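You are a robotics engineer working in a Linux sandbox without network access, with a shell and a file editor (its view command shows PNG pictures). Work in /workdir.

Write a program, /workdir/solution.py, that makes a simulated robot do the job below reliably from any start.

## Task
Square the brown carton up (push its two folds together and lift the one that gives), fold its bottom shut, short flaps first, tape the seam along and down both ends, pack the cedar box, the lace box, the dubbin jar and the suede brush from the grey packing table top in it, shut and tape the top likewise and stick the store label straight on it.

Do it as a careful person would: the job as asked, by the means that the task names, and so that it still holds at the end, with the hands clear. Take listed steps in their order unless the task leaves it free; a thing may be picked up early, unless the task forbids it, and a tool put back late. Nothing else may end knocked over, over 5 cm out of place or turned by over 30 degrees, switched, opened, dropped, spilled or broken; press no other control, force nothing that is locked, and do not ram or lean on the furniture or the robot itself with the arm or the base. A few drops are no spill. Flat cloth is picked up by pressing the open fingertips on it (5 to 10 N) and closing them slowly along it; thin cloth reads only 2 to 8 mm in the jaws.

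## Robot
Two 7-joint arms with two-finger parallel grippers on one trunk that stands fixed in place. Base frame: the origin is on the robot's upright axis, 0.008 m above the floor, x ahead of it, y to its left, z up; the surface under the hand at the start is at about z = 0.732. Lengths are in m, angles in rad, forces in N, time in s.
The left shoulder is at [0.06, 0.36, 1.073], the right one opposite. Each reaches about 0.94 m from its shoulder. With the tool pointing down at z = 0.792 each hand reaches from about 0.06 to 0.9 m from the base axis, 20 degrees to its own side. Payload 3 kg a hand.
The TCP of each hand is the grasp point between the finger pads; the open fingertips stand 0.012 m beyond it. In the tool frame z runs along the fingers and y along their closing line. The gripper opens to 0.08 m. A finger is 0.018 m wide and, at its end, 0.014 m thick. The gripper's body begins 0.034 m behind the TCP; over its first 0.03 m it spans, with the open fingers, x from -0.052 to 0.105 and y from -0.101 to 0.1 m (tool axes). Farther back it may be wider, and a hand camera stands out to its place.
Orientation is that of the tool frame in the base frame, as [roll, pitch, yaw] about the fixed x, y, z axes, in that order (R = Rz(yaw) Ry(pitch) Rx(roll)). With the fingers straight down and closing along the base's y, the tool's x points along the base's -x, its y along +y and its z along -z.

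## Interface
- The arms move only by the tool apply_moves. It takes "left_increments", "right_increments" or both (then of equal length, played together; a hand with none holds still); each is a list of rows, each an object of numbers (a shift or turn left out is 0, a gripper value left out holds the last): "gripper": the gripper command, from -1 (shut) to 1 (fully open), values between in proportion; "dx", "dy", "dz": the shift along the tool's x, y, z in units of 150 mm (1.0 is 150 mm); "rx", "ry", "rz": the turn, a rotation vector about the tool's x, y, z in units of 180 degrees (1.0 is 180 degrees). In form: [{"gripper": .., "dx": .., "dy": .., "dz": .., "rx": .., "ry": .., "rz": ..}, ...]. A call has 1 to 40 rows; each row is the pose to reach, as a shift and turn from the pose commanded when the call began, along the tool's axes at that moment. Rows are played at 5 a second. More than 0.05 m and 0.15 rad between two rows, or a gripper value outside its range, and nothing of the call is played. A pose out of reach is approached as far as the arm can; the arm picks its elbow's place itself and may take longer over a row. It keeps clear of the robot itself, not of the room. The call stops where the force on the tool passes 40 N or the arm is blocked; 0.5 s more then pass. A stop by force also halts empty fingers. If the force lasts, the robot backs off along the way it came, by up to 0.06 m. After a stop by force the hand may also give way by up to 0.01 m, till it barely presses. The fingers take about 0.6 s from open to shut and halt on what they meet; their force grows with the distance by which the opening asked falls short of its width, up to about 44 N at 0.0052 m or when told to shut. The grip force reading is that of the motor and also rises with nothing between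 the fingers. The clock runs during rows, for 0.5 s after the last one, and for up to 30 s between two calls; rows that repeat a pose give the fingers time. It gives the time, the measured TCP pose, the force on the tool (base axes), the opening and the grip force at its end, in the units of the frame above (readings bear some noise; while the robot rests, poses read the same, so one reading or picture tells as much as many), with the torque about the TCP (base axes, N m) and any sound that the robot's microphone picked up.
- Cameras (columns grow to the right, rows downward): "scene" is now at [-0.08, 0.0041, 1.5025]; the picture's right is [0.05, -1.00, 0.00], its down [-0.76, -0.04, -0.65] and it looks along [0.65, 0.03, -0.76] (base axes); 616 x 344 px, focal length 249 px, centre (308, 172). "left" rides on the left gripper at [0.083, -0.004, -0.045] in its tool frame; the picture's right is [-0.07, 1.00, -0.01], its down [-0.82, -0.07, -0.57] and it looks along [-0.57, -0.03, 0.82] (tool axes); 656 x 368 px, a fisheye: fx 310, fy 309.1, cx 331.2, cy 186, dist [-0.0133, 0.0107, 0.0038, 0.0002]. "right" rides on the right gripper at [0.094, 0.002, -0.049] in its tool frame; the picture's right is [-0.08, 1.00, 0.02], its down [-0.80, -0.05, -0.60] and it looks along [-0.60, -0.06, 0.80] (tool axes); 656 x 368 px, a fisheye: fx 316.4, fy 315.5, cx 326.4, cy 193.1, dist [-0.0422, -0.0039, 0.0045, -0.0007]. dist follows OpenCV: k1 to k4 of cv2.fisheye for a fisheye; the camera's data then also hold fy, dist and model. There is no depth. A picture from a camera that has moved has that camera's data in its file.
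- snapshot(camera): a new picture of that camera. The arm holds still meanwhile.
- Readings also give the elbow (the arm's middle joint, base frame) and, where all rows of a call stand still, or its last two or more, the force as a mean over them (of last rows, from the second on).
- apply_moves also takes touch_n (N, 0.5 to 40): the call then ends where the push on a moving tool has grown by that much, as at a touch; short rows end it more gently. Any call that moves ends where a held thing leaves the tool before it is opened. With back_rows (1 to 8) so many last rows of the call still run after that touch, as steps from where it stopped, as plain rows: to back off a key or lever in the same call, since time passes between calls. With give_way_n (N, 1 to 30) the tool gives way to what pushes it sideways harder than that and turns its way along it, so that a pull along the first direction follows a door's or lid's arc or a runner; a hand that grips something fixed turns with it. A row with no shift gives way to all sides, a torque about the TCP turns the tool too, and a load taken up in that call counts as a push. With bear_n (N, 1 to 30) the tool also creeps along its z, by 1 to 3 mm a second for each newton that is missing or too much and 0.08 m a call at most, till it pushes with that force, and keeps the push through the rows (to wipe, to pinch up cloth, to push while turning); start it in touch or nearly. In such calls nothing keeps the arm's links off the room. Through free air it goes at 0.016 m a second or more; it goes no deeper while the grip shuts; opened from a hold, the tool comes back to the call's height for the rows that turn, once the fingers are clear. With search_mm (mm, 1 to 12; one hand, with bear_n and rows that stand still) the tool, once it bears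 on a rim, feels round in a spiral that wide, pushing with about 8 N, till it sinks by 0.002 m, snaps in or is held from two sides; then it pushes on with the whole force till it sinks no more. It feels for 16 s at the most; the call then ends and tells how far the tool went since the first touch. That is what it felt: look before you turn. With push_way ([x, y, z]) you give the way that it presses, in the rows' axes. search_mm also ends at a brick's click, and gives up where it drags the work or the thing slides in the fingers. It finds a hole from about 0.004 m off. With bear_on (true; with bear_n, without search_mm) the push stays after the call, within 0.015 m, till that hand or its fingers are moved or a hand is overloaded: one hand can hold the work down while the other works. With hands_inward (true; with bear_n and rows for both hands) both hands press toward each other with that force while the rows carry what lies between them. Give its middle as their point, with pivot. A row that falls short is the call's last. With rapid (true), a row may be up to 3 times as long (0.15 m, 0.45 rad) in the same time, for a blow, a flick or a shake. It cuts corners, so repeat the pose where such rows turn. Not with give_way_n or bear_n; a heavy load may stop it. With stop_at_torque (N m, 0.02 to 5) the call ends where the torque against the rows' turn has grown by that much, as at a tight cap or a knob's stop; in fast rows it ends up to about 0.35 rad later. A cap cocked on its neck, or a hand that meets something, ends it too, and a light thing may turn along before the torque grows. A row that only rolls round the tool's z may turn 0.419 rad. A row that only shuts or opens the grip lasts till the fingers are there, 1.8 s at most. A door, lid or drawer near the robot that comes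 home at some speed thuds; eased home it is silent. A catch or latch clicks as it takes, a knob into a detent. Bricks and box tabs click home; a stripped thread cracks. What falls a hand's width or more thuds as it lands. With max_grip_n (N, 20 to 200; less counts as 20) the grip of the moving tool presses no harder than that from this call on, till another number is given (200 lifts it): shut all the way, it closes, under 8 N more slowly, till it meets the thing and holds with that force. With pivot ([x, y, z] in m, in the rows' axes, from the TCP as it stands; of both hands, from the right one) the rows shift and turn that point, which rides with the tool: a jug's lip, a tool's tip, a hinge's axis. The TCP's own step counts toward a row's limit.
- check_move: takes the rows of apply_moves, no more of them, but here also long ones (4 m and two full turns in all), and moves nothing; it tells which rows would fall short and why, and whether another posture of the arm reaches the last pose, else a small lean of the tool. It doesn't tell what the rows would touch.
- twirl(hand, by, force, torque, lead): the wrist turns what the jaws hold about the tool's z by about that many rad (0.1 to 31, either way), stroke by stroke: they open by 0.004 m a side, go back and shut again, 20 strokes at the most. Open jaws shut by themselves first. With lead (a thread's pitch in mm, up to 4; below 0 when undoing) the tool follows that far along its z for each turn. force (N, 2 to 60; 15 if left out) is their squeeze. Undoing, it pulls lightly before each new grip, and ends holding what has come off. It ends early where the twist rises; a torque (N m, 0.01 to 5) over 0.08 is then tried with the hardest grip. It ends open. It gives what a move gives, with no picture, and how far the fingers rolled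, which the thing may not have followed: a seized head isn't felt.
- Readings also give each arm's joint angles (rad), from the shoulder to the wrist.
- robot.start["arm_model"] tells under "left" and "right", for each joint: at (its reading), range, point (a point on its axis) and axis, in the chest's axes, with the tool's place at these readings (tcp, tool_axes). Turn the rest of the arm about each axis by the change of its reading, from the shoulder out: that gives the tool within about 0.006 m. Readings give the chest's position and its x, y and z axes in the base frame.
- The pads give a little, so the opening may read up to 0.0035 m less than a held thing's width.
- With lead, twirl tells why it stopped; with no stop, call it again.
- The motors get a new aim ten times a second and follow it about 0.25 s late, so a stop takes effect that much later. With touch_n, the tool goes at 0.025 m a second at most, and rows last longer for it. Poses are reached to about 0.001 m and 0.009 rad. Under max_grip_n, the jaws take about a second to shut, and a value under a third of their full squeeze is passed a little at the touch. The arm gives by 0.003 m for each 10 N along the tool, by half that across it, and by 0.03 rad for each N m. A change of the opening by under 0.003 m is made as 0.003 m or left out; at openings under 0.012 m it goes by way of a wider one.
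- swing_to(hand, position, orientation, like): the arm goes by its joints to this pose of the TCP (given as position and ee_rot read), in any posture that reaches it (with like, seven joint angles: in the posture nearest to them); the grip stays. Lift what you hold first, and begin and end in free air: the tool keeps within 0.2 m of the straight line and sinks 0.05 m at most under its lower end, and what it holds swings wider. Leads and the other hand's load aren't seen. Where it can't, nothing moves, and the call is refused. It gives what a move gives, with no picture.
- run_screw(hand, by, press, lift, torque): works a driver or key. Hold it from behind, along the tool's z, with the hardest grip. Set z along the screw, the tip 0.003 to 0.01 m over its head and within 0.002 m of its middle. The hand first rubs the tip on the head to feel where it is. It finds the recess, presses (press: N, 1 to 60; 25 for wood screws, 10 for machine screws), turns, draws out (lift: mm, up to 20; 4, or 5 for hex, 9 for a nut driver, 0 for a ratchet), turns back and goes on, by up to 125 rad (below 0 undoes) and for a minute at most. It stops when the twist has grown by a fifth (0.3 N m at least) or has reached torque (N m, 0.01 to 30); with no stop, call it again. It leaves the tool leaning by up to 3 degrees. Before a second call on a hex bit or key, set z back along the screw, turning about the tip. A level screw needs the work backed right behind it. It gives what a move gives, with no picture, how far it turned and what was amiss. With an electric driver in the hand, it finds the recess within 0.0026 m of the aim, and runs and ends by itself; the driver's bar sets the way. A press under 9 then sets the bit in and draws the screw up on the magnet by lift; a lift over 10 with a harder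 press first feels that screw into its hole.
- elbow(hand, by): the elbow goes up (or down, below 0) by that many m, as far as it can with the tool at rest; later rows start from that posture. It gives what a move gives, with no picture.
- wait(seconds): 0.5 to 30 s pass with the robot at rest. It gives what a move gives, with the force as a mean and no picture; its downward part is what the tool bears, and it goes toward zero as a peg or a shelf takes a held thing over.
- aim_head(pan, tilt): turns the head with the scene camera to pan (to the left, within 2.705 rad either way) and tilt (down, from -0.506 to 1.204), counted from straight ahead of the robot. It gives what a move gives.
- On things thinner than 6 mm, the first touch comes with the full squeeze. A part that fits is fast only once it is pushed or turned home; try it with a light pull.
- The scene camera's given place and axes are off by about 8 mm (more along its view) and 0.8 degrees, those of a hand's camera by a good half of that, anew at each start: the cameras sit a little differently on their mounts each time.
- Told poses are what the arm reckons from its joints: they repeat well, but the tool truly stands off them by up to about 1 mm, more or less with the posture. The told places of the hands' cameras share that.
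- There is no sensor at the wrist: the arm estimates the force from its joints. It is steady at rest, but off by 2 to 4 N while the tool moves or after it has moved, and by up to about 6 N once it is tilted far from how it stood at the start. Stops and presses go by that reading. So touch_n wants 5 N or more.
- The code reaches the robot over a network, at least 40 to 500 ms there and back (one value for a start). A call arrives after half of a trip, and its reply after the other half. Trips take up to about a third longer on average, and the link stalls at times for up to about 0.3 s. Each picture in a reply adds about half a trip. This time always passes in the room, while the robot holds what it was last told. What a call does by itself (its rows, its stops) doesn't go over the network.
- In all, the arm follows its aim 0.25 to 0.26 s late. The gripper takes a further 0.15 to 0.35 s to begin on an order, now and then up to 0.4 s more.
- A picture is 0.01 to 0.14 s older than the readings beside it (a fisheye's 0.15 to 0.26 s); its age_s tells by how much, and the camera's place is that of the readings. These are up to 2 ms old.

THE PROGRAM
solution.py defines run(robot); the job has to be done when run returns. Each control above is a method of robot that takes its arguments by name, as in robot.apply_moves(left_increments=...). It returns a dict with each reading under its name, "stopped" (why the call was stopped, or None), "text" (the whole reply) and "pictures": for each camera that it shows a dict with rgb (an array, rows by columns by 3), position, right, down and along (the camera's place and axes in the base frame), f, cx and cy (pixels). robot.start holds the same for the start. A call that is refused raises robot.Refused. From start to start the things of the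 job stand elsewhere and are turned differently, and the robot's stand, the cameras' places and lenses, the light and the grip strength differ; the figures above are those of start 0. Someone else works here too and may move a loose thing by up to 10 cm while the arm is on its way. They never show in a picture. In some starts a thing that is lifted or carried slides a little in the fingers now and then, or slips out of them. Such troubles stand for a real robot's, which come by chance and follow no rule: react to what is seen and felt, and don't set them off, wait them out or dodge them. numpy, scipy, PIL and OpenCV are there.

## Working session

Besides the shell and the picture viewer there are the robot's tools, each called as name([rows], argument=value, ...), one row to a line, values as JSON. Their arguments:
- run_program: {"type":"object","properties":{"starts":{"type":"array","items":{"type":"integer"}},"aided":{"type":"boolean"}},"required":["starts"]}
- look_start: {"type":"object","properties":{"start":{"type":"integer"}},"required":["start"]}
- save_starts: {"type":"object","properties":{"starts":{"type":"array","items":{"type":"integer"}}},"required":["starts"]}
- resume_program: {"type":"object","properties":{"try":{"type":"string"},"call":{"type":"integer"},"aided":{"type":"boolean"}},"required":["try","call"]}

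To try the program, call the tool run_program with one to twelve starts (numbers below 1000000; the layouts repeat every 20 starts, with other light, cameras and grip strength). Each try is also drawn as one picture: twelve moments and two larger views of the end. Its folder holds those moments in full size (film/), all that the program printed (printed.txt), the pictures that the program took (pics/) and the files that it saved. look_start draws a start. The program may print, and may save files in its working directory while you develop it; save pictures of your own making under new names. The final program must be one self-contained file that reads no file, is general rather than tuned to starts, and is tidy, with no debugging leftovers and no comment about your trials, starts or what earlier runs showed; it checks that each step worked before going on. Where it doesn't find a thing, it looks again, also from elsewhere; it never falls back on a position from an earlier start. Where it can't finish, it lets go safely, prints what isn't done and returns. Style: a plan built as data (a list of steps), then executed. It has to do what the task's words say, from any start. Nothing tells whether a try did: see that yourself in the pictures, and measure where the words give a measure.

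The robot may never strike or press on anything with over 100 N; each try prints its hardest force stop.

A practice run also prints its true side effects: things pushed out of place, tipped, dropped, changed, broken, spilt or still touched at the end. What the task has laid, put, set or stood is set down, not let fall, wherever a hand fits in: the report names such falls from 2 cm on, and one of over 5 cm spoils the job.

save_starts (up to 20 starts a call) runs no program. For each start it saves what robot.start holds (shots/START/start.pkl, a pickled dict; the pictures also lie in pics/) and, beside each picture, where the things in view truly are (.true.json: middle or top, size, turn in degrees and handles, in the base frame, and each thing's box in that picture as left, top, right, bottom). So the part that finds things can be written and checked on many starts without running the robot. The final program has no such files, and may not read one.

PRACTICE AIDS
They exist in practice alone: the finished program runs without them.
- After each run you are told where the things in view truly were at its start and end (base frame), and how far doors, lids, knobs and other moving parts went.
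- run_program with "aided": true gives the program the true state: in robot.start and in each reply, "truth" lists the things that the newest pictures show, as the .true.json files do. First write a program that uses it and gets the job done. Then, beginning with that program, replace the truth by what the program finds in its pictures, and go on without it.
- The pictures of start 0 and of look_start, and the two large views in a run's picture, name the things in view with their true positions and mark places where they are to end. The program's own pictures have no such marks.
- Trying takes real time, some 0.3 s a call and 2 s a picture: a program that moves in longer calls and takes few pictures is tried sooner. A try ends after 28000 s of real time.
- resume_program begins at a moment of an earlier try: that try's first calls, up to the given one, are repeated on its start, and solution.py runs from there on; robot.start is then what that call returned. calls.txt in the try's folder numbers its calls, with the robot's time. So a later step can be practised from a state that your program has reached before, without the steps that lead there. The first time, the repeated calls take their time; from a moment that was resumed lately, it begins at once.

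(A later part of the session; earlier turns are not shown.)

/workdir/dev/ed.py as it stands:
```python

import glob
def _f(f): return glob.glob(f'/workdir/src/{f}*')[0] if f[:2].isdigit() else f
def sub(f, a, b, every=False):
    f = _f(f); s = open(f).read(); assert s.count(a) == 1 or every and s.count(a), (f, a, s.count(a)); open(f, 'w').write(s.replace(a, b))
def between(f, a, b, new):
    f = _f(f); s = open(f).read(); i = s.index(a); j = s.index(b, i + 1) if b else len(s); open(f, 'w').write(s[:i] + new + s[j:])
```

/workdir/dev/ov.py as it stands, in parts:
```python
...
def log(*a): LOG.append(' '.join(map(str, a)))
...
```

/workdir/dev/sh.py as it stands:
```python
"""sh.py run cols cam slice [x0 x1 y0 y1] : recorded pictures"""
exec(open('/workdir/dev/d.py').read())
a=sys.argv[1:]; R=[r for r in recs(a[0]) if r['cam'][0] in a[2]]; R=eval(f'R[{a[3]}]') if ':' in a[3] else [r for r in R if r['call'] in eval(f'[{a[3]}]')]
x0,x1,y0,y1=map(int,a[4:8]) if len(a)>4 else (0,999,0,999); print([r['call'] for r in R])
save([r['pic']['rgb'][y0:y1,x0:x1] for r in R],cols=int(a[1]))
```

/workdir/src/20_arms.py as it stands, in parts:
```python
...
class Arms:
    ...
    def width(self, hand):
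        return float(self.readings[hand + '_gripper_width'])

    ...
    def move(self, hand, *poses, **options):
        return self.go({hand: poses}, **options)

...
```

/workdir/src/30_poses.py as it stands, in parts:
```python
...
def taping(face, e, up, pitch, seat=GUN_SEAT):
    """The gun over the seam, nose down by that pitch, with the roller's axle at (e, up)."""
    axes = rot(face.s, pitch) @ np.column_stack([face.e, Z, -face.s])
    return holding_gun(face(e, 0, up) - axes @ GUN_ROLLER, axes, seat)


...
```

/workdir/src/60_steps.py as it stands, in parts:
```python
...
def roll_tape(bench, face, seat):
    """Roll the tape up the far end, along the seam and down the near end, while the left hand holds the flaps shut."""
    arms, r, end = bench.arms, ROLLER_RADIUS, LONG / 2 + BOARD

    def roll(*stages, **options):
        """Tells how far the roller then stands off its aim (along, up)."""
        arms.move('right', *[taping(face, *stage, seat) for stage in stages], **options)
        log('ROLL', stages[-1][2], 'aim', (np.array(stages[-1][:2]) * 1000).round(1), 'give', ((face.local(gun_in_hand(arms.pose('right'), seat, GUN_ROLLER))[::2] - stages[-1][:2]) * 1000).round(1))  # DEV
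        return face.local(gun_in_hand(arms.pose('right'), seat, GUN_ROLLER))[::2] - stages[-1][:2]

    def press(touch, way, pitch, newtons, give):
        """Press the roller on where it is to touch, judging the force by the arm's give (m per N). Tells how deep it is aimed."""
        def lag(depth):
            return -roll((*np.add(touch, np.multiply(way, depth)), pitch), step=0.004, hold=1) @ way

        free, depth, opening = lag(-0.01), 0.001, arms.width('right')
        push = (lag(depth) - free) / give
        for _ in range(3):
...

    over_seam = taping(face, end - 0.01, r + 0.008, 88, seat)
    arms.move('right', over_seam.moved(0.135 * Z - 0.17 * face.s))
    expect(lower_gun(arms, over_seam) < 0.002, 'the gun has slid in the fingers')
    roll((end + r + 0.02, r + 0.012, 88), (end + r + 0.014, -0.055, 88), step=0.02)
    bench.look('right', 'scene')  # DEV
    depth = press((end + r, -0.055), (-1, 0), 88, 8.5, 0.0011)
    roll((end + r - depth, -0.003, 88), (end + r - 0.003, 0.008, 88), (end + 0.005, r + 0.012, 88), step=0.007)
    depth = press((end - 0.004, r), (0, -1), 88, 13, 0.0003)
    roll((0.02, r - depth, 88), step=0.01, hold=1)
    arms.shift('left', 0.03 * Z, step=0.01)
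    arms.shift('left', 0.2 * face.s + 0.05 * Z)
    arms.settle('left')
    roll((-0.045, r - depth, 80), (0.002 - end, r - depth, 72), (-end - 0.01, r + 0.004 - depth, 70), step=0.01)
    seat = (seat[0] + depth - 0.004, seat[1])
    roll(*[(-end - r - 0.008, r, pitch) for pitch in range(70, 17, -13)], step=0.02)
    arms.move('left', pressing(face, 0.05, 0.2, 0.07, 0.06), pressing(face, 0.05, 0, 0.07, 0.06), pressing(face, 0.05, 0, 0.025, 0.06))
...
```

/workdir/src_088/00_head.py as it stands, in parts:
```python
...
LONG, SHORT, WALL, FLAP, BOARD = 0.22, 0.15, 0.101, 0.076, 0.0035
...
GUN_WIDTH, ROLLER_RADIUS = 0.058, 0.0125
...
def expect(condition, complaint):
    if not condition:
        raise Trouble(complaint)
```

View /workdir/runs/096_start139/film.png

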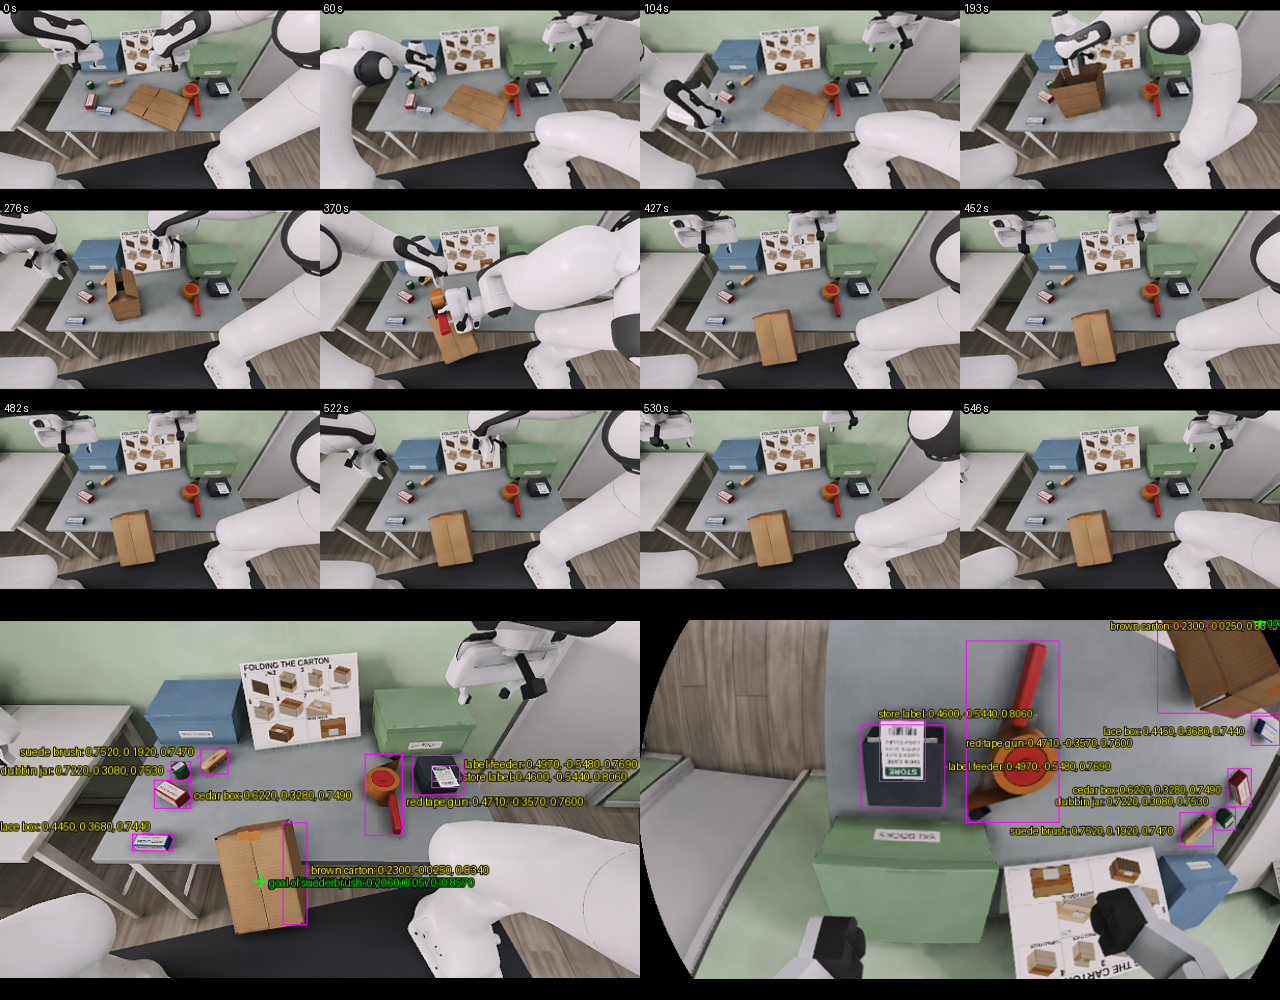

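```bash
cd /workdir && grep -B32 -A3 '#204 ' runs/096_start139/log.txt | cut -c1-150; echo; grep -m1 -A22 '^ROLL' runs/096_start135/log.txt | cut -c1-150; grep -c snap runs/09[46]*/log.txt | tr '\n' ' '
```

```text
  #184 t310 L1632 l [0.451 0.067 0.923] F[-4  0 19] w34.1 r* [ 0.502 -0.381  0.918] F[-2  0 -5] w22.0 
  #185 t312 L1808 l [0.451 0.067 0.923] F[-4  0 16] w34.1 r* [ 0.502 -0.381  1.019] F[ 0 -1 -6] w22.0 
  #186 t314 L1757 l [0.451 0.067 0.923] F[-6  1 18] w34.1 r* [ 0.657 -0.092  1.238] F[ 1 -1 -4] w22.0 
  #187 t316 L1638 l [0.451 0.067 0.923] F[-6  0 18] w34.1 r* [0.646 0.077 1.238] F[ 0 -1 -3] w22.0 
  #188 t322 L1639 l [0.451 0.067 0.923] F[-6  0 18] w34.1 r* [0.646 0.077 1.103] F[-1  0 -4] w22.0 
  #189 t324 L1759 l [0.451 0.067 0.923] F[-5  0 18] w34.1 r* [0.682 0.081 1.028] F[-1  0 -3] w22.0 
ROLL 88 aim [140. -55.] give [0.4 1.3]
GUN in hand [-0.028  0.018  0.004] tilt 90
  #192 t326 L1761 l [0.452 0.067 0.923] F[-6  0 18] w34.1 r* [0.678 0.08  1.027] F[-1  0 -5] w22.0 
ROLL 88 aim [136. -55.] give [0.4 0.9]
  #193 t327 L1761 l [0.452 0.067 0.923] F[-5  0 18] w34.1 r* [0.667 0.08  1.028] F[ 0 -2 -5] w22.0 
ROLL 88 aim [125. -55.] give [0.8 1.1]
  #194 t328 L1761 l [0.452 0.067 0.923] F[-5  0 18] w34.1 r* [0.659 0.078 1.028] F[ 2 -2 -2] w22.3 
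ROLL 88 aim [115. -55.] give [6.3 0.9]
  #195 t330 L1761 l [0.452 0.067 0.923] F[-6  0 18] w34.1 r* [0.656 0.078 1.028] F[ 5 -1 -2] w22.3 
ROLL 88 aim [111.5 -55. ] give [7.2 0.8]
  #196 t330 L1761 l [0.452 0.067 0.923] F[-6  0 18] w34.1 r* [0.654 0.077 1.028] F[ 5 -2 -3] w22.6 
ROLL 88 aim [109. -55.] give [8.1 0.7]
  #197 t334 L1762 l [0.452 0.067 0.923] F[-5  0 18] w34.1 r* [0.661 0.079 1.107] F[-1  0 -4] w22.0  heard: rip, rip
ROLL 88 aim [118.5  24.5] give [0.6 1.3]
  #198 t335 L1763 l [0.452 0.067 0.923] F[-5  0 18] w34.1 r* [0.652 0.078 1.105] F[-1 -2 -3] w22.0 
ROLL 88 aim [109.5  22.5] give [1.1 1.5]
  #199 t337 L1763 l [0.452 0.067 0.923] F[-5  0 18] w34.1 r* [0.651 0.078 1.094] F[-1 -1 -4] w22.0 
ROLL 88 aim [109.5  11.5] give [-0.   0.9]
  #200 t338 L1763 l [0.452 0.067 0.923] F[-5  0 17] w34.1 r* [0.653 0.077 1.091] F[ 2 -2  3] w22.0  heard: rip
ROLL 88 aim [109.5   6. ] give [5.8 2.7]
  #201 t339 L1763 l [0.452 0.067 0.923] F[-5  0 18] w34.1 r* [0.653 0.077 1.087] F[ 1 -2  0] w22.3 
ROLL 88 aim [109.5   3.2] give [5.9 1.6]
  #202 t340 L1763 l [0.452 0.067 0.923] F[-5  0 18] w34.1 r* [0.654 0.078 1.082] F[ 2 -2 -1] w22.6  heard: rip
ROLL 88 aim [109.5  -1.5] give [6.9 1.5]
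  #203 t343 L1764 l [0.451 0.067 0.923] F[-6  0 18] w34.1 r* [0.567 0.07  1.084] F[ 8 -2  4] w33.2 
ROLL 88 aim [20.  -1.5] give [16.5  2.8]
  #204 t344 L1765 l* [0.451 0.068 0.947] F[-2  0  0] w35.3 r [0.563 0.072 1.08 ] F[-2 -1 -3] w22.0  heard: snap
  #205 t346 L1766 l* [0.438 0.268 0.998] F[-2 -2  2] w35.3 r [0.562 0.072 1.081] F[-2 -2 -4] w22.0 
  #206 t351 L1768 l [0.438 0.268 0.998] F[-1  1  1] w35.3 r* [0.366 0.059 1.085] F[-1 -1 -3] w22.0 
ROLL 70 aim [-123.5    2.5] give [-0.3  1.4]

ROLL 88 aim [140. -55.] give [0.4 1.5]
GUN in hand [-0.027  0.017  0.012] tilt 90
  #179 t361 L1761 l [0.49  0.068 0.933] F[-4  0 18] w34.5 r* [0.716 0.07  1.037] F[ 4  0 -5] w21.9 
ROLL 88 aim [136. -55.] give [-0.   0.9]
  #180 t363 L1761 l [0.49  0.068 0.933] F[-5  0 18] w34.5 r* [0.705 0.069 1.037] F[ 6  1 -4] w21.9 
ROLL 88 aim [125. -55.] give [2.5 0.7]
  #181 t365 L1761 l [0.49  0.068 0.933] F[-5  0 18] w34.5 r* [0.7   0.067 1.037] F[10  0 -5] w21.9 
ROLL 88 aim [118.1 -55. ] give [7.4 0. ]
  #182 t366 L1761 l [0.49  0.068 0.933] F[-5  0 18] w34.5 r* [0.699 0.066 1.037] F[11  0 -5] w22.0 
ROLL 88 aim [116.2 -55. ] give [8.5 0.1]
  #183 t369 L1762 l [0.49  0.068 0.933] F[-4  0 17] w34.5 r* [0.699 0.069 1.116] F[ 4  0 -7] w21.9  heard: rip
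ROLL 88 aim [118.5  24.5] give [0.  0.7]
  #184 t371 L1763 l [0.49  0.068 0.933] F[-4  0 17] w34.5 r* [0.689 0.068 1.115] F[ 5  1 -3] w21.9 
ROLL 88 aim [109.5  22.5] give [-0.6  1.2]
  #185 t373 L1763 l [0.49  0.068 0.933] F[-4 -1 17] w34.5 r* [0.69  0.068 1.104] F[ 3  0 -4] w21.9 
ROLL 88 aim [109.5  11.5] give [-0.3  1.3]
  #186 t374 L1763 l [0.49  0.068 0.933] F[-4  0 17] w34.5 r* [0.689 0.068 1.101] F[4 0 3] w21.9  heard: rip
ROLL 88 aim [109.5   6.7] give [-0.6  3.4]
  #187 t375 L1763 l [0.49  0.068 0.933] F[-4  0 17] w34.5 r* [0.689 0.068 1.101] F[ 5 -1  5] w21.9 
ROLL 88 aim [109.5   5. ] give [-0.8  5.1]
  #188 t378 L1764 l [0.49  0.068 0.933] F[-4 -1 17] w34.5 r* [0.6   0.063 1.101] F[6 0 6] w21.9  heard: rip, rip
ROLL 88 aim [20.  5.] give [-0.2  5.3]
  #189 t380 L1765 l* [0.489 0.069 0.954] F[ 0  0 -1] w35.0 r [0.601 0.063 1.101] F[5 1 7] w21.9 
runs/094_start120/log.txt:4 runs/094_start121/log.txt:4 runs/094_start122/log.txt:4 runs/094_start123/log.txt:3 runs/094_start124/log.txt:4 runs/094_start125/log.txt:1 runs/094_start126/log.txt:4 runs/094_start127/log.txt:4 runs/096_start128/log.txt:4 runs/096_start129/log.txt:4 runs/096_start130/log.txt:4 runs/096_start131/log.txt:3 runs/096_start132/log.txt:5 runs/096_start133/log.txt:4 runs/096_start134/log.txt:4 runs/096_start135/log.txt:4 runs/096_start136/log.txt:3 runs/096_start137/log.txt:7 runs/096_start138/log.txt:5 runs/096_start139/log.txt:1 
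```

```bash
cd /workdir && grep -A12 -m1 '^STEP 8' runs/096_start139/log.txt | cut -c1-150; cat > dev/rs.py <<'E'
import glob, re, sys, numpy as np
for run in sorted(sum([glob.glob(f'/workdir/runs/{a}*/log.txt') for a in sys.argv[1:]],[])):
    L=open(run).read().split('\n'); T=[]
    for p,l in zip(L,L[1:]):
        m=re.match(r'ROLL (\d+) aim \[(.*?)\] give \[(.*?)\]',l)
        if m:
            a,g=[np.array(x.split(),float) for x in (m[2],m[3])]; w=float(re.findall(r' w([\d.]+)',p)[1])
            if a[0]==140: T.append([])
            T[-1].append((int(m[1]),a,g,w))
    out=[]
    for t in T:
        far=[x for x in t if x[0]==88 and x[1][1]==-55][-1]; top=[x for x in t if x[0]==88 and 85<x[1][0]<116 and -20<x[1][1]<15][-1]; mid=[x for x in t if x[0]==88 and x[1][0]<40][-1]; near=[x for x in t if x[0]==18 and x[1][1]==-6]
        out.append(f'far {far[1][0]+far[2][0]-126:5.1f} g{far[2][0]:4.1f} w{far[3]-t[0][3]:.1f} top z{top[1][1]+top[2][1]-12.5:5.1f} ge{top[2][0]:5.1f} mid ge{mid[2][0]:5.1f} gz{mid[2][1]:4.1f}'+(f' near {near[-1][1][0]+near[-1][2][0]+126:5.1f} w{near[-1][3]-t[0][3]:.1f}' if near else ''))
    print(run[-11:-8],' | '.join(out))
E
python3 dev/rs.py 094 096
```

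```text
STEP 8 tape the bottom @164
  #165 t276 L1801 l* [0.512 0.302 1.061] F[-2  0  3] w79.7 r* [ 0.512 -0.157  1.062] F[-1  1  0] w80.0 
CARTON on flaps [0.515 0.073] 3.8 86.8 [52 90 46 90] agr 0.70 0.51 | true [0.512 0.07  0.858] yaw 3.0 tilt 90 bbf=46 bw=93 fbf=52 lbf=89 lw=87 rbf=89 
  #169 t280 L1802 l* [0.452 0.069 1.022] F[-1  1  1] w79.7 r* [ 0.499 -0.369  1.15 ] F[0 0 0] w80.0 
  #170 t281 L1803 l* [0.451 0.068 0.982] F[-1  0  3] w79.7 r [ 0.499 -0.369  1.15 ] F[0 1 0] w80.0 
  #171 t283 L1804 l* [0.451 0.068 0.93 ] F[-3  0  9] w35.0 r [ 0.499 -0.369  1.15 ] F[0 1 0] w80.0 
  #172 t284 L1805 l* [0.451 0.068 0.923] F[-4 -1 13] w33.8 r [ 0.499 -0.369  1.15 ] F[0 1 0] w80.0 
  #173 t286 L1806 l* [0.452 0.067 0.923] F[-6  0 18] w33.8 r [ 0.499 -0.369  1.15 ] F[0 1 0] w80.0 
  #174 t289 L1404 l [0.451 0.067 0.923] F[-4  1 18] w33.8 r* [ 0.425 -0.361  0.965] F[-2 -1  0] w80.0 
FIND tape gun [  0.474  -0.357 -13.743] [2.84 0.75] [0. 0.]
  #176 t291 L1404 l [0.451 0.067 0.923] F[-4  2 17] w33.8 r* [ 0.424 -0.361  0.865] F[-1  0  3] w80.0 
FIND tape gun [  0.473  -0.357 -13.72 ] [2.81 0.56] [-1. -0.]
  #178 t292 L1405 l [0.451 0.067 0.923] F[-6 -2 17] w33.8 r* [ 0.422 -0.361  0.799] F[1 0 2] w49.9 
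120 far  -2.1 g 8.4 w0.0 top z -2.6 ge -0.2 mid ge  0.1 gz 4.2 near   1.1 w0.0 | far  -1.9 g 9.0 w0.2 top z -2.7 ge -0.1 mid ge -0.3 gz 3.4 near   0.0 w0.0
121 far  -2.3 g 8.3 w0.4 top z -1.0 ge -1.2 mid ge -1.3 gz 2.9 near  -1.0 w0.0 | far   0.3 g10.2 w0.4 top z -1.9 ge -0.2 mid ge  0.4 gz 4.1 near   1.3 w0.0
122 far  -3.3 g 7.7 w0.3 top z -1.8 ge -0.1 mid ge  0.1 gz 4.3 near   5.2 w0.7 | far  -4.9 g 7.7 w0.5 top z -1.9 ge -0.2 mid ge  0.8 gz 4.4 near   3.0 w0.1
123 far  -8.9 g 7.7 w0.9 top z -2.2 ge -0.5 mid ge  0.1 gz 4.8 near  -1.9 w0.3 | far  -3.7 g 7.7 w0.3 top z -3.5 ge  1.0 mid ge  0.5 gz 4.5 near  -1.6 w0.3
124 far  -2.2 g 8.7 w0.4 top z  1.9 ge -0.3 mid ge -0.3 gz 4.0 near  -0.5 w0.4 | far   0.2 g 9.4 w0.4 top z -2.7 ge -0.3 mid ge -0.1 gz 2.8 near   1.4 w0.4
125 far  -1.2 g 8.5 w0.0 top z -2.9 ge  1.0 mid ge  0.5 gz 2.3 near   0.2 w0.0
126 far  -3.5 g 7.7 w0.1 top z -2.1 ge -0.8 mid ge -1.2 gz 3.8 near   1.3 w0.3 | far -10.7 g 6.5 w0.9 top z -1.3 ge -0.3 mid ge -0.3 gz 4.1 near   2.0 w0.3
127 far  -1.4 g 8.2 w0.0 top z -0.9 ge -0.1 mid ge  1.1 gz 4.5 near   0.9 w0.0 | far   0.1 g 8.2 w0.0 top z -2.8 ge -0.5 mid ge -0.2 gz 3.9 near   0.6 w0.0
128 far  -0.1 g 7.7 w0.0 top z -2.0 ge -1.1 mid ge -1.3 gz 4.2 near   0.9 w0.0 | far  -0.9 g 9.7 w0.0 top z -3.0 ge  1.0 mid ge  1.0 gz 3.0 near   1.0 w0.0
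129 far  -3.6 g 7.4 w0.0 top z -2.2 ge  0.0 mid ge  0.6 gz 4.3 near   1.1 w0.3 | far -12.0 g 6.3 w0.9 top z -0.5 ge -0.3 mid ge -0.1 gz 3.4 near  -0.5 w0.0
130 far  -6.7 g 6.2 w0.9 top z -1.1 ge -0.7 mid ge  0.5 gz 6.2 near  -2.0 w0.3 | far  -6.6 g 6.5 w0.7 top z -1.1 ge  0.0 mid ge  0.3 gz 5.0 near   2.6 w0.7
131 far  -3.4 g 8.8 w0.0 top z -2.2 ge -0.4 mid ge -0.7 gz 4.2 near  -3.2 w0.0 | far  -0.6 g10.2 w0.0 top z -2.7 ge -0.1 mid ge  0.4 gz 3.3 near  -0.5 w0.0
132 far  -2.1 g 8.8 w0.0 top z -3.1 ge  0.1 mid ge  0.0 gz 4.6 near  -4.0 w0.0 | far   0.8 g 7.8 w0.0 top z -3.8 ge  0.0 mid ge -0.2 gz 3.9 near   0.3 w0.0
133 far  -7.7 g 8.1 w0.4 top z -1.7 ge  0.7 mid ge  1.0 gz 4.8 near   0.2 w0.4 | far  -8.7 g 6.0 w0.7 top z -1.0 ge  0.0 mid ge  0.3 gz 5.1 near   3.1 w0.6
134 far  -1.8 g 7.7 w0.2 top z -2.2 ge -0.6 mid ge  0.1 gz 5.2 near  -1.4 w0.1 | far  -2.2 g 7.7 w0.3 top z -2.1 ge -0.2 mid ge  0.2 gz 3.8 near   1.7 w0.1
135 far  -1.3 g 8.5 w0.1 top z -2.4 ge -0.8 mid ge -0.2 gz 5.3 near  -1.3 w0.0 | far   0.8 g 7.8 w0.0 top z -2.8 ge -0.3 mid ge -0.2 gz 3.7 near   1.5 w0.0
136 far  -1.4 g 9.3 w0.1 top z -2.0 ge -0.9 mid ge -0.9 gz 4.3 near   0.6 w0.1 | far  -0.3 g 7.7 w0.1 top z  1.6 ge -1.6 mid ge -0.6 gz 5.3 near  -1.6 w0.1
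137 far  -6.6 g 5.9 w0.7 top z -0.5 ge -1.0 mid ge  0.7 gz 6.0 near   2.1 w0.7 | far  -6.4 g 5.2 w0.7 top z -0.1 ge -0.4 mid ge  0.0 gz 5.3 near   1.0 w0.2 | far  -4.9 g 6.1 w0.7 top z  0.0 ge -0.2 mid ge  0.1 gz 4.3 near   4.7 w0.4
138 far  -1.5 g 8.6 w0.0 top z -4.1 ge -0.4 mid ge  0.2 gz 4.6 near  -4.1 w0.0 | far  -2.4 g 8.4 w0.0 top z -3.8 ge -1.4 mid ge -0.5 gz 4.2 near  -1.7 w0.0
139 far  -8.9 g 8.1 w0.6 top z-12.5 ge  6.9 mid ge 16.5 gz 2.8 near   1.6 w0.0
```

```bash
cd /workdir; grep -B3 -A3 '^TAPE' runs/096_start137/log.txt | cut -c1-160
```

```text
  #237 t422 L1810 l [0.482 0.333 1.069] F[0 1 2] w79.7 r [ 0.481 -0.126  1.07 ] F[2 2 0] w80.1 
CARTON on flaps [0.481 0.103] 0.6 88.0 [90 90 90 90] agr 0.82 | true [0.481 0.103 0.866] yaw 0.0 tilt 90 bbf=90 bw=93 fbf=90 lbf=90 lw=87 rbf=90 rw=87
  #238 t425 L1811 l* [0.616 0.164 0.999] F[0 0 0] w79.7 r* [0.347 0.042 0.999] F[2 0 1] w80.1 
TAPE [0.34 0.37 0.49 0.46 0.47 0.54 0.51 0.42 0.5  0.54 0.52 0.63 0.57 0.66 0.61 0.5  0.48]
TAPE [0.33 0.36 0.42 0.37]
TAPE [0.41 0.45 0.44 0.41]
STEP 9 turn the carton over @240
  #241 t429 L1823 l* [0.481 0.332 1.069] F[0 0 0] w79.7 r* [ 0.48  -0.128  1.069] F[ 3  0 -1] w80.1 
  #245 t431 L1823 l [0.481 0.332 1.069] F[-1  0  0] w79.7 r [ 0.481 -0.128  1.069] F[1 1 0] w80.1 
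--
  #464 t830 L1810 l [0.488 0.338 1.069] F[-1  0  1] w80.1 r [ 0.488 -0.122  1.069] F[1 2 2] w80.1 
CARTON upright [0.489 0.108] -0.8 92.4 [90 90 90 90] agr 0.90 | true [0.49  0.109 0.792] yaw 179.0 tilt 90 btf=90 bw=92 ftf=90 ltf=90 lw=88 rtf=90 rw=88
  #465 t833 L1811 l* [0.624 0.166 0.925] F[1 0 0] w80.1 r* [0.352 0.05  0.925] F[1 2 0] w80.1 
TAPE [0.48 0.48 0.56 0.59 0.57 0.54 0.6  0.54 0.55 0.62 0.63 0.66 0.7  0.65 0.67 0.65 0.55]
TAPE [0.17 0.11 0.06 0.08]
FAIL Trouble('the tape does not run down both ends') [2121, 1817, 65]
  #471 t836 L0 l* [0.625 0.166 0.966] F[0 0 1] w80.1 r [0.352 0.05  0.925] F[1 2 0] w80.1 
  #472 t837 L0 l [0.625 0.166 0.965] F[0 0 1] w80.1 r* [0.353 0.05  0.965] F[ 2  1 -1] w80.1 
--
  #548 t987 L1810 l [0.489 0.338 1.069] F[1 0 2] w79.9 r [ 0.489 -0.122  1.069] F[1 0 0] w80.1 
CARTON upright [0.491 0.108] -0.9 92.7 [90 90 90 90] agr 0.93 | true [0.491 0.108 0.792] yaw 179.0 tilt 90 btf=90 bw=92 ftf=90 ltf=90 lw=88 rtf=90 rw=88
  #549 t990 L1811 l* [0.627 0.165 0.926] F[0 0 0] w79.9 r* [0.355 0.05  0.925] F[0 0 0] w80.1 
TAPE [0.45 0.48 0.54 0.59 0.54 0.55 0.61 0.56 0.57 0.62 0.6  0.63 0.68 0.72 0.7  0.67 0.57]
TAPE [0.37 0.32 0.35 0.38]
TAPE [0.38 0.36 0.36 0.36]
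STEP 18 lay the label on @551
  #552 t994 L1939 l* [0.492 0.338 1.07 ] F[0 1 2] w79.9 r* [ 0.49  -0.122  1.069] F[ 1  2 -2] w80.1 
CARTON upright [0.49  0.108] -0.9 93.0 [90 90 90 90] agr 0.83 | true [0.491 0.108 0.792] yaw 179.0 tilt 90 btf=90 bw=92 ftf=90 ltf=90 lw=88 rtf=90 rw=88
```

```bash
cd /workdir && python3 dev/sh.py 096_start137 2 lr 239,240,466,467,550,551; awk '/^STEP 17/{f=1} f' runs/096_start137/log.txt | grep -m1 -B12 -A16 '^ROLL' | cut -c1-150
```

```text
[239, 240, 466, 467, 550, 551]
  #409 t715 L1405 l [0.425 0.108 0.857] F[-2  2 18] w34.7 r* [ 0.494 -0.22   0.808] F[0 1 0] w50.0 
  #410 t717 L1406 l [0.425 0.108 0.857] F[ 0  2 16] w34.7 r* [ 0.494 -0.22   0.772] F[2 2 0] w50.0 
  #411 t719 L1407 l [0.425 0.108 0.857] F[-1  3 18] w34.7 r* [ 0.494 -0.22   0.772] F[1 0 1] w21.9 
  #412 t721 L1628 l [0.425 0.108 0.857] F[-2  3 18] w34.7 r* [ 0.494 -0.22   0.772] F[2 0 1] w27.0 
  #413 t723 L1629 l [0.425 0.108 0.857] F[-2  3 18] w34.7 r* [ 0.515 -0.218  0.773] F[1 1 0] w27.0 
  #414 t724 L1630 l [0.425 0.108 0.857] F[-1  2 18] w34.7 r* [ 0.515 -0.218  0.773] F[-3  0  6] w21.9 
  #415 t733 L1632 l [0.425 0.108 0.857] F[-2  3 18] w34.7 r* [ 0.522 -0.218  0.927] F[ 3  2 -2] w21.9 
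  #416 t734 L1808 l [0.425 0.108 0.857] F[-1  3 17] w34.7 r* [ 0.522 -0.217  1.027] F[ 4  1 -2] w21.9 
  #417 t736 L1757 l [0.425 0.108 0.857] F[-1  2 17] w34.7 r* [ 0.616 -0.067  1.173] F[ 5  1 -4] w21.9 
  #418 t738 L1638 l [0.425 0.108 0.857] F[-2  3 18] w34.7 r* [0.618 0.104 1.172] F[ 4  2 -3] w21.9 
  #419 t744 L1639 l [0.425 0.108 0.857] F[-2  3 18] w34.7 r* [0.618 0.103 1.038] F[4 1 0] w21.9 
  #420 t746 L1759 l [0.425 0.108 0.857] F[-2  2 18] w34.7 r* [0.654 0.102 0.962] F[ 4  2 -3] w21.9 
ROLL 88 aim [140. -55.] give [-0.8  0.3]
GUN in hand [-0.029  0.018  0.004] tilt 89
  #423 t748 L1761 l [0.425 0.108 0.857] F[-2  3 18] w34.7 r* [0.651 0.102 0.962] F[ 5  2 -3] w21.9 
ROLL 88 aim [136. -55.] give [-0.4  0.8]
  #424 t749 L1761 l [0.425 0.108 0.857] F[-2  3 18] w34.7 r* [0.64  0.102 0.962] F[ 9  1 -3] w21.9 
ROLL 88 aim [125. -55.] give [2.5 0.4]
  #425 t750 L1761 l [0.425 0.108 0.857] F[-2  2 18] w34.7 r* [0.635 0.102 0.962] F[ 9  2 -2] w22.3  heard: rip
ROLL 88 aim [118.6 -55. ] give [ 4.8 -0.3]
  #426 t752 L1761 l [0.425 0.108 0.857] F[-2  3 18] w34.7 r* [0.631 0.102 0.961] F[10  1 -3] w22.6 
ROLL 88 aim [114.4 -55. ] give [ 5.2 -0.5]
  #427 t755 L1762 l [0.425 0.108 0.857] F[-2  2 18] w34.7 r* [0.633 0.103 1.041] F[ 5  2 -4] w21.9 
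ROLL 88 aim [118.5  24.5] give [-1.2  0.3]
  #428 t756 L1763 l [0.425 0.108 0.857] F[-2  2 18] w34.7 r* [0.624 0.103 1.039] F[ 4  1 -3] w21.9 
ROLL 88 aim [109.5  22.5] give [-0.9  0.4]
  #429 t758 L1763 l [0.425 0.108 0.857] F[-2  2 18] w34.7 r* [0.624 0.103 1.029] F[4 3 0] w21.9  heard: snap, rip
ROLL 88 aim [109.5  11.5] give [-0.5  1. ]
  #430 t759 L1763 l [0.425 0.108 0.857] F[-1  2 17] w34.7 r* [0.625 0.103 1.029] F[ 5  2 10] w21.9 
```

View /tmp/a.png

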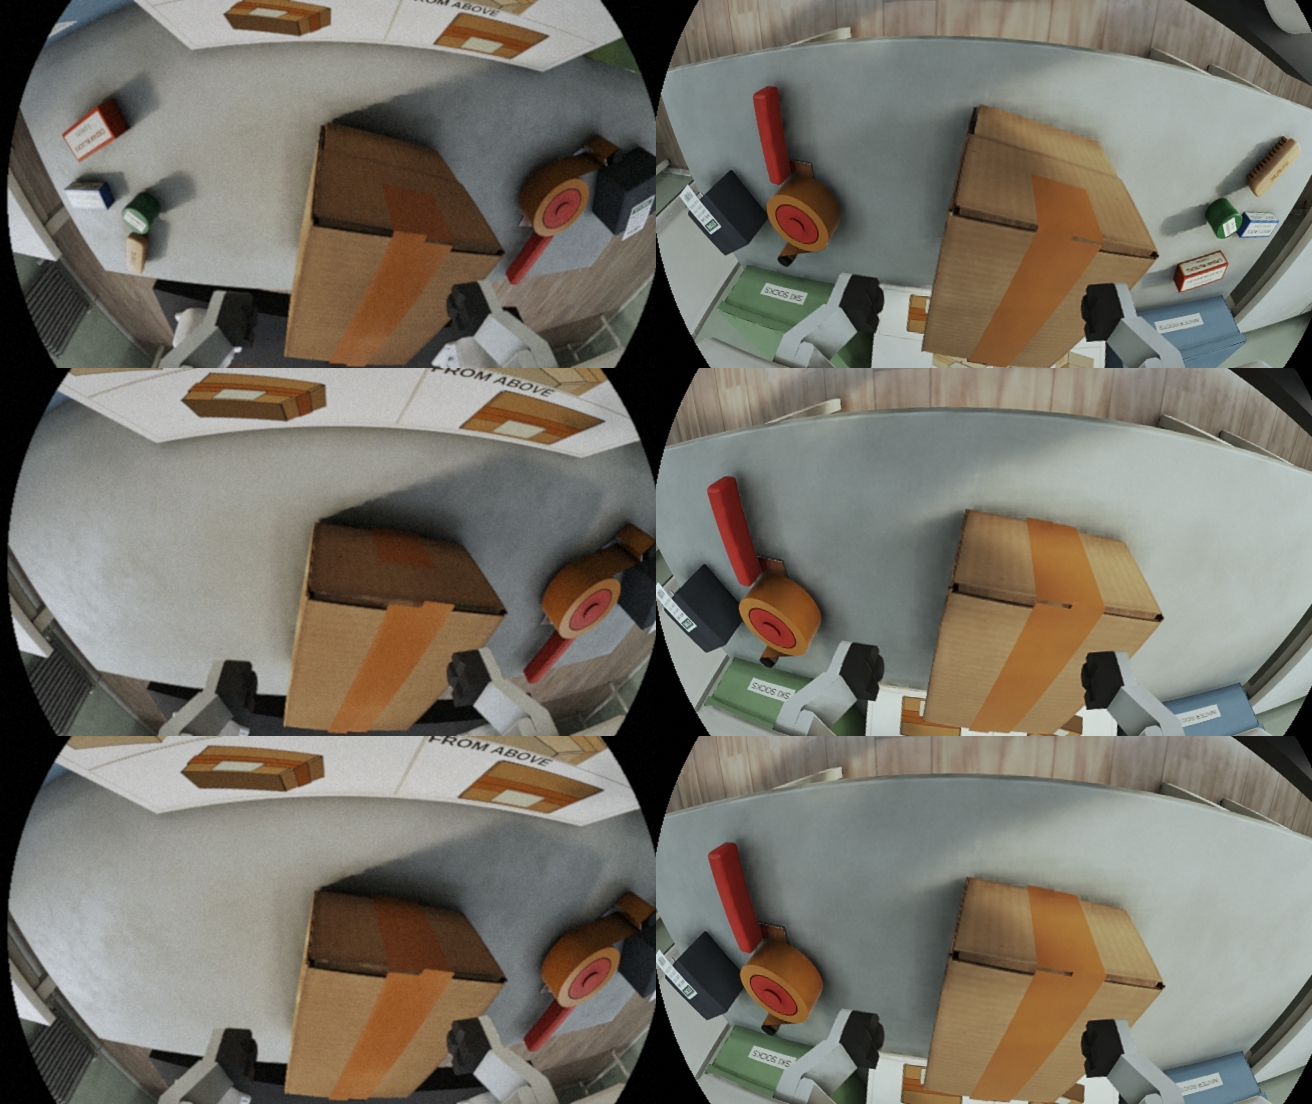

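```bash
cd /workdir && python3 - <<'E'
exec(open('dev/ed.py').read())
sub('60', """        arms.move('right', *[taping(face, *stage, seat) for stage in stages], **options)
""", """        arms.move('right', *[taping(face, *stage, seat) for stage in stages], **options)
        expect(arms.width('right') < opening + 0.003, 'the gun is caught and twists in the fingers')
""")
sub('60', """    arms, r, end = bench.arms, ROLLER_RADIUS, LONG / 2 + BOARD
""", """    arms, r, end, opening = bench.arms, ROLLER_RADIUS, LONG / 2 + BOARD, bench.arms.width('right')
""")
sub('60', """            return -roll((*np.add(touch, np.multiply(way, depth)), pitch), step=0.004, hold=1) @ way

        free, depth, opening = lag(-0.01), 0.001, arms.width('right')
""", """            off = roll((*np.add(touch, np.multiply(way, depth)), pitch), step=0.004, hold=1)
            expect(abs(off @ way[::-1]) < 0.005, 'the roller is forced off its line')
            return -off @ way

        free, depth = lag(-0.01), 0.001
""")
sub('60', "press((end - 0.004, r)", "press((end - 0.009, r)")
E
grep -h '^ROLL' runs/09[46]*/log.txt | grep -E 'ROLL 18 aim \[-1[0-9.]+ +-6|-55' | sed 's/.*give \[//; s/\]//' | awk '{print $2}' | sort -g | sed -n '1,3p;$p'; awk '/^STEP 18/{f=1} f' runs/096_start129/log.txt | head -48 | cut -c1-170;  awk '/^STEP 18/{f=1} f' runs/096_start128/log.txt | head -14 | cut -c1-170
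```

```text
-4.2
-4.2
-3.9
3.
STEP 18 lay the label on @481
  #482 t1018 L1939 l* [0.553 0.288 1.063] F[1 0 1] w80.0 r* [ 0.553 -0.171  1.063] F[ 0  1 -1] w80.0 
  #486 t1022 L1939 l [0.553 0.289 1.064] F[ 1 -1  0] w80.0 r [ 0.553 -0.171  1.063] F[-1  0 -1] w80.0 
CARTON upright [0.553 0.059] 3.1 94.2 [90 90 90 90] agr 0.88 | true [0.552 0.059 0.786] yaw -177.0 tilt 90 btf=90 bw=92 ftf=90 ltf=90 lw=88 rtf=90 rw=88
  #487 t1025 L1941 l [0.553 0.289 1.064] F[-1  0  1] w80.0 r* [ 0.5  -0.37  1.15] F[ 0  1 -2] w80.0 
  #488 t1026 L1944 l* [0.553 0.289 1.064] F[-1  0  1] w80.0 r [ 0.5  -0.37  1.15] F[ 0  1 -1] w80.0 
  #489 t1030 L1909 l [0.553 0.289 1.064] F[-1  0  0] w80.0 r* [ 0.451 -0.515  0.934] F[-1  0  1] w80.0 
FIND label [  0.467  -0.527 149.151] [3.02 1.  ] [ 0. -1.]
  #491 t1033 L1917 l [0.553 0.289 1.064] F[-1 -1  1] w80.0 r* [ 0.409 -0.555  0.838] F[ 2 -1 -1] w19.5 
  #492 t1038 L1918 l [0.553 0.289 1.064] F[-1  0  0] w80.0 r* [ 0.426 -0.528  0.815] F[ 1 -1 -2] w13.6 
  #493 t1040 L1919 l [0.553 0.289 1.064] F[-1  0  1] w80.0 r* [ 0.422 -0.532  0.817] F[ 4  2 -2] w0.3 
  #494 t1044 L1920 l [0.553 0.289 1.064] F[0 0 0] w80.0 r* [ 0.426 -0.526  0.879] F[ 0  1 -2] w0.3 
  #495 t1046 L1922 l [0.553 0.289 1.064] F[0 0 0] w80.0 r* [ 0.426 -0.525  0.948] F[ 1  0 -3] w0.3 
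  #496 t1049 L1955 l [0.553 0.289 1.064] F[-1 -1  1] w80.0 r* [ 0.527 -0.109  0.95 ] F[ 3  0 -6] w0.3 
  #497 t1053 L1957 l [0.553 0.289 1.064] F[ 0 -1  1] w80.0 r* [ 0.521 -0.009  0.869] F[ 4  0 -5] w0.3 
  #498 t1056 L1927 l* [0.515 0.021 1.01 ] F[1 0 0] w80.0 r [ 0.521 -0.009  0.869] F[ 6  0 -6] w0.3 
LABEL 0.27121493220329285 0.7727272727272727 [-0.    -0.006  0.003] -0.7610419855825024 true [-0.    -0.005 -0.   ] -1.0850471314499828 [0.864, 0.875]
FAIL Trouble('the label is not seen in the fingers') [2121, 1961, 65]
  #503 t1060 L0 l* [0.515 0.021 1.05 ] F[-1  0 -1] w80.0 r [ 0.521 -0.009  0.869] F[ 6  0 -6] w0.3 
  #504 t1062 L0 l* [0.515 0.021 1.084] F[0 0 0] w80.0 r [ 0.521 -0.009  0.869] F[ 6  0 -6] w0.3 
  #505 t1065 L0 l* [0.38  0.469 1.151] F[ 0 -2  1] w80.0 r [ 0.521 -0.009  0.869] F[ 4 -1 -5] w0.3 
  #506 t1067 L0 l [0.381 0.47  1.15 ] F[0 0 2] w80.0 r [ 0.521 -0.009  0.869] F[ 3  0 -5] w0.3 
  #507 t1068 L0 l [0.381 0.47  1.15 ] F[0 0 2] w80.0 r* [ 0.523 -0.044  0.875] F[ 2  0 -6] w0.3 
  #508 t1070 L0 l [0.381 0.47  1.15 ] F[ 0 -1  1] w80.0 r* [ 0.523 -0.044  1.084] F[ 3  1 -6] w0.3 
STEP 18 lay the label on @508
  #509 t1076 L1939 l* [0.554 0.289 1.063] F[-2 -1  0] w80.0 r* [ 0.554 -0.171  1.063] F[ 0  0 -1] w0.3 
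CARTON upright [0.553 0.059] 3.0 93.9 [90 90 90 90] agr 0.90 | true [0.552 0.059 0.786] yaw -177.0 tilt 90 btf=90 bw=92 ftf=90 ltf=90 lw=88 rtf=90 rw=88
  #513 t1083 L1955 l [0.553 0.289 1.063] F[ 0 -1  1] w80.0 r* [ 0.528 -0.108  0.95 ] F[ 4 -2 -4] w0.3 
  #514 t1087 L1957 l [0.553 0.289 1.063] F[ 0 -1  0] w80.0 r* [ 0.523 -0.008  0.87 ] F[ 4  1 -6] w0.3 
  #515 t1090 L1927 l* [0.516 0.021 1.009] F[1 1 2] w80.0 r [ 0.523 -0.008  0.87 ] F[ 4 -1 -6] w0.3 
LABEL 0.2741509974002838 0.8116883116883117 [ 0.002 -0.005  0.003] -0.5751435879323128 true [ 0.002 -0.003 -0.   ] -1.0394080430697272 [0.864, 0.875]
FAIL Trouble('the label is not seen in the fingers') [2121, 1961, 65]
  #520 t1094 L0 l* [0.515 0.021 1.05 ] F[1 0 0] w80.0 r [ 0.523 -0.008  0.87 ] F[ 4  0 -6] w0.3 
  #521 t1096 L0 l* [0.516 0.021 1.084] F[ 1 -1  0] w80.0 r [ 0.523 -0.008  0.87 ] F[ 4 -1 -6] w0.3 
  #522 t1099 L0 l* [0.38  0.471 1.149] F[ 0 -1  2] w80.0 r [ 0.523 -0.008  0.87 ] F[ 3  1 -6] w0.3 
  #523 t1100 L0 l [0.38 0.47 1.15] F[ 1 -1  1] w80.0 r [ 0.523 -0.008  0.87 ] F[ 3  1 -6] w0.3 
  #524 t1102 L0 l [0.38 0.47 1.15] F[0 0 1] w80.0 r* [ 0.525 -0.043  0.874] F[ 4 -1 -6] w0.3 
  #525 t1104 L0 l [0.38 0.47 1.15] F[ 0 -1  2] w80.0 r* [ 0.524 -0.044  1.084] F[ 4 -2 -5] w0.3 
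STEP 18 lay the label on @525
  #526 t1110 L1939 l* [0.554 0.289 1.064] F[-1  1  1] w80.0 r* [ 0.554 -0.17   1.063] F[-1  1 -1] w0.3 
  #530 t1113 L1939 l [0.554 0.289 1.064] F[-1  0  1] w80.0 r [ 0.553 -0.171  1.064] F[-1  2 -2] w0.3 
CARTON upright [0.553 0.059] 3.1 94.0 [90 90 90 90] agr 0.89 | true [0.552 0.059 0.786] yaw -177.0 tilt 90 btf=90 bw=92 ftf=90 ltf=90 lw=88 rtf=90 rw=88
  #531 t1119 L1955 l [0.553 0.289 1.064] F[-1  0  2] w80.0 r* [ 0.527 -0.109  0.95 ] F[ 3 -1 -4] w0.3 
  #532 t1122 L1957 l [0.554 0.289 1.064] F[0 0 1] w80.0 r* [ 0.521 -0.009  0.869] F[ 4 -1 -5] w0.3 
  #533 t1126 L1927 l* [0.515 0.021 1.009] F[0 0 1] w80.0 r [ 0.521 -0.009  0.869] F[ 4  1 -5] w0.3 
LABEL 0.2588207423686981 0.29850746268656714 [-0.004 -0.032  0.004] -25.911302539911443 true [ 0.001 -0.004 -0.   ] -0.14054751091720163 [0.864, 0.875]
FAIL Trouble('the label is not seen in the fingers') [2121, 1961, 65]
  #538 t1130 L0 l* [0.516 0.021 1.05 ] F[ 0 -1  1] w80.0 r [ 0.521 -0.009  0.87 ] F[ 5  2 -5] w0.3 
STEP 18 lay the label on @412
  #413 t782 L1939 l* [0.551 0.34  1.067] F[0 0 0] w79.6 r* [ 0.552 -0.121  1.068] F[-3  0  0] w80.0 
  #417 t785 L1939 l [0.551 0.34  1.067] F[0 0 0] w79.6 r [ 0.552 -0.12   1.068] F[-3  0  0] w80.0 
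CARTON upright [0.552 0.11 ] 5.6 93.6 [90 90 90 90] agr 0.89 | true [0.552 0.11  0.791] yaw -175.0 tilt 90 btf=90 bw=92 ftf=90 ltf=90 lw=88 rtf=90 rw=88
  #418 t788 L1941 l [0.551 0.34  1.067] F[1 0 0] w79.6 r* [ 0.5  -0.37  1.15] F[-1  0 -1] w80.0 
  #419 t789 L1944 l* [0.551 0.34  1.067] F[1 0 0] w79.6 r [ 0.5  -0.37  1.15] F[-2  0 -1] w80.0 
  #420 t791 L1909 l [0.551 0.34  1.067] F[1 0 1] w79.6 r* [ 0.503 -0.353  0.937] F[ 0  0 -1] w80.0 
FIND label [  0.523  -0.356 169.263] [3.3 1. ] [ 1. -0.]
  #422 t794 L1917 l [0.551 0.34  1.067] F[0 1 1] w79.6 r* [ 0.478 -0.403  0.842] F[-2 -1 -1] w19.6 
  #423 t799 L1918 l [0.551 0.34  1.067] F[0 1 1] w79.6 r* [ 0.484 -0.371  0.819] F[-2  0 -1] w13.7 
  #424 t801 L1919 l [0.552 0.34  1.067] F[0 0 1] w79.6 r* [ 0.483 -0.377  0.822] F[-2  0  2] w0.2 
  #425 t804 L1920 l [0.552 0.34  1.067] F[0 0 1] w79.6 r* [ 0.484 -0.369  0.883] F[-2 -1  1] w0.2 
  #426 t806 L1922 l [0.552 0.34  1.067] F[0 0 2] w79.6 r* [ 0.484 -0.369  0.953] F[0 0 1] w0.2 
  #427 t809 L1955 l [0.552 0.34  1.067] F[0 1 0] w79.6 r* [ 0.532 -0.058  0.953] F[-2  1  0] w0.2 
```

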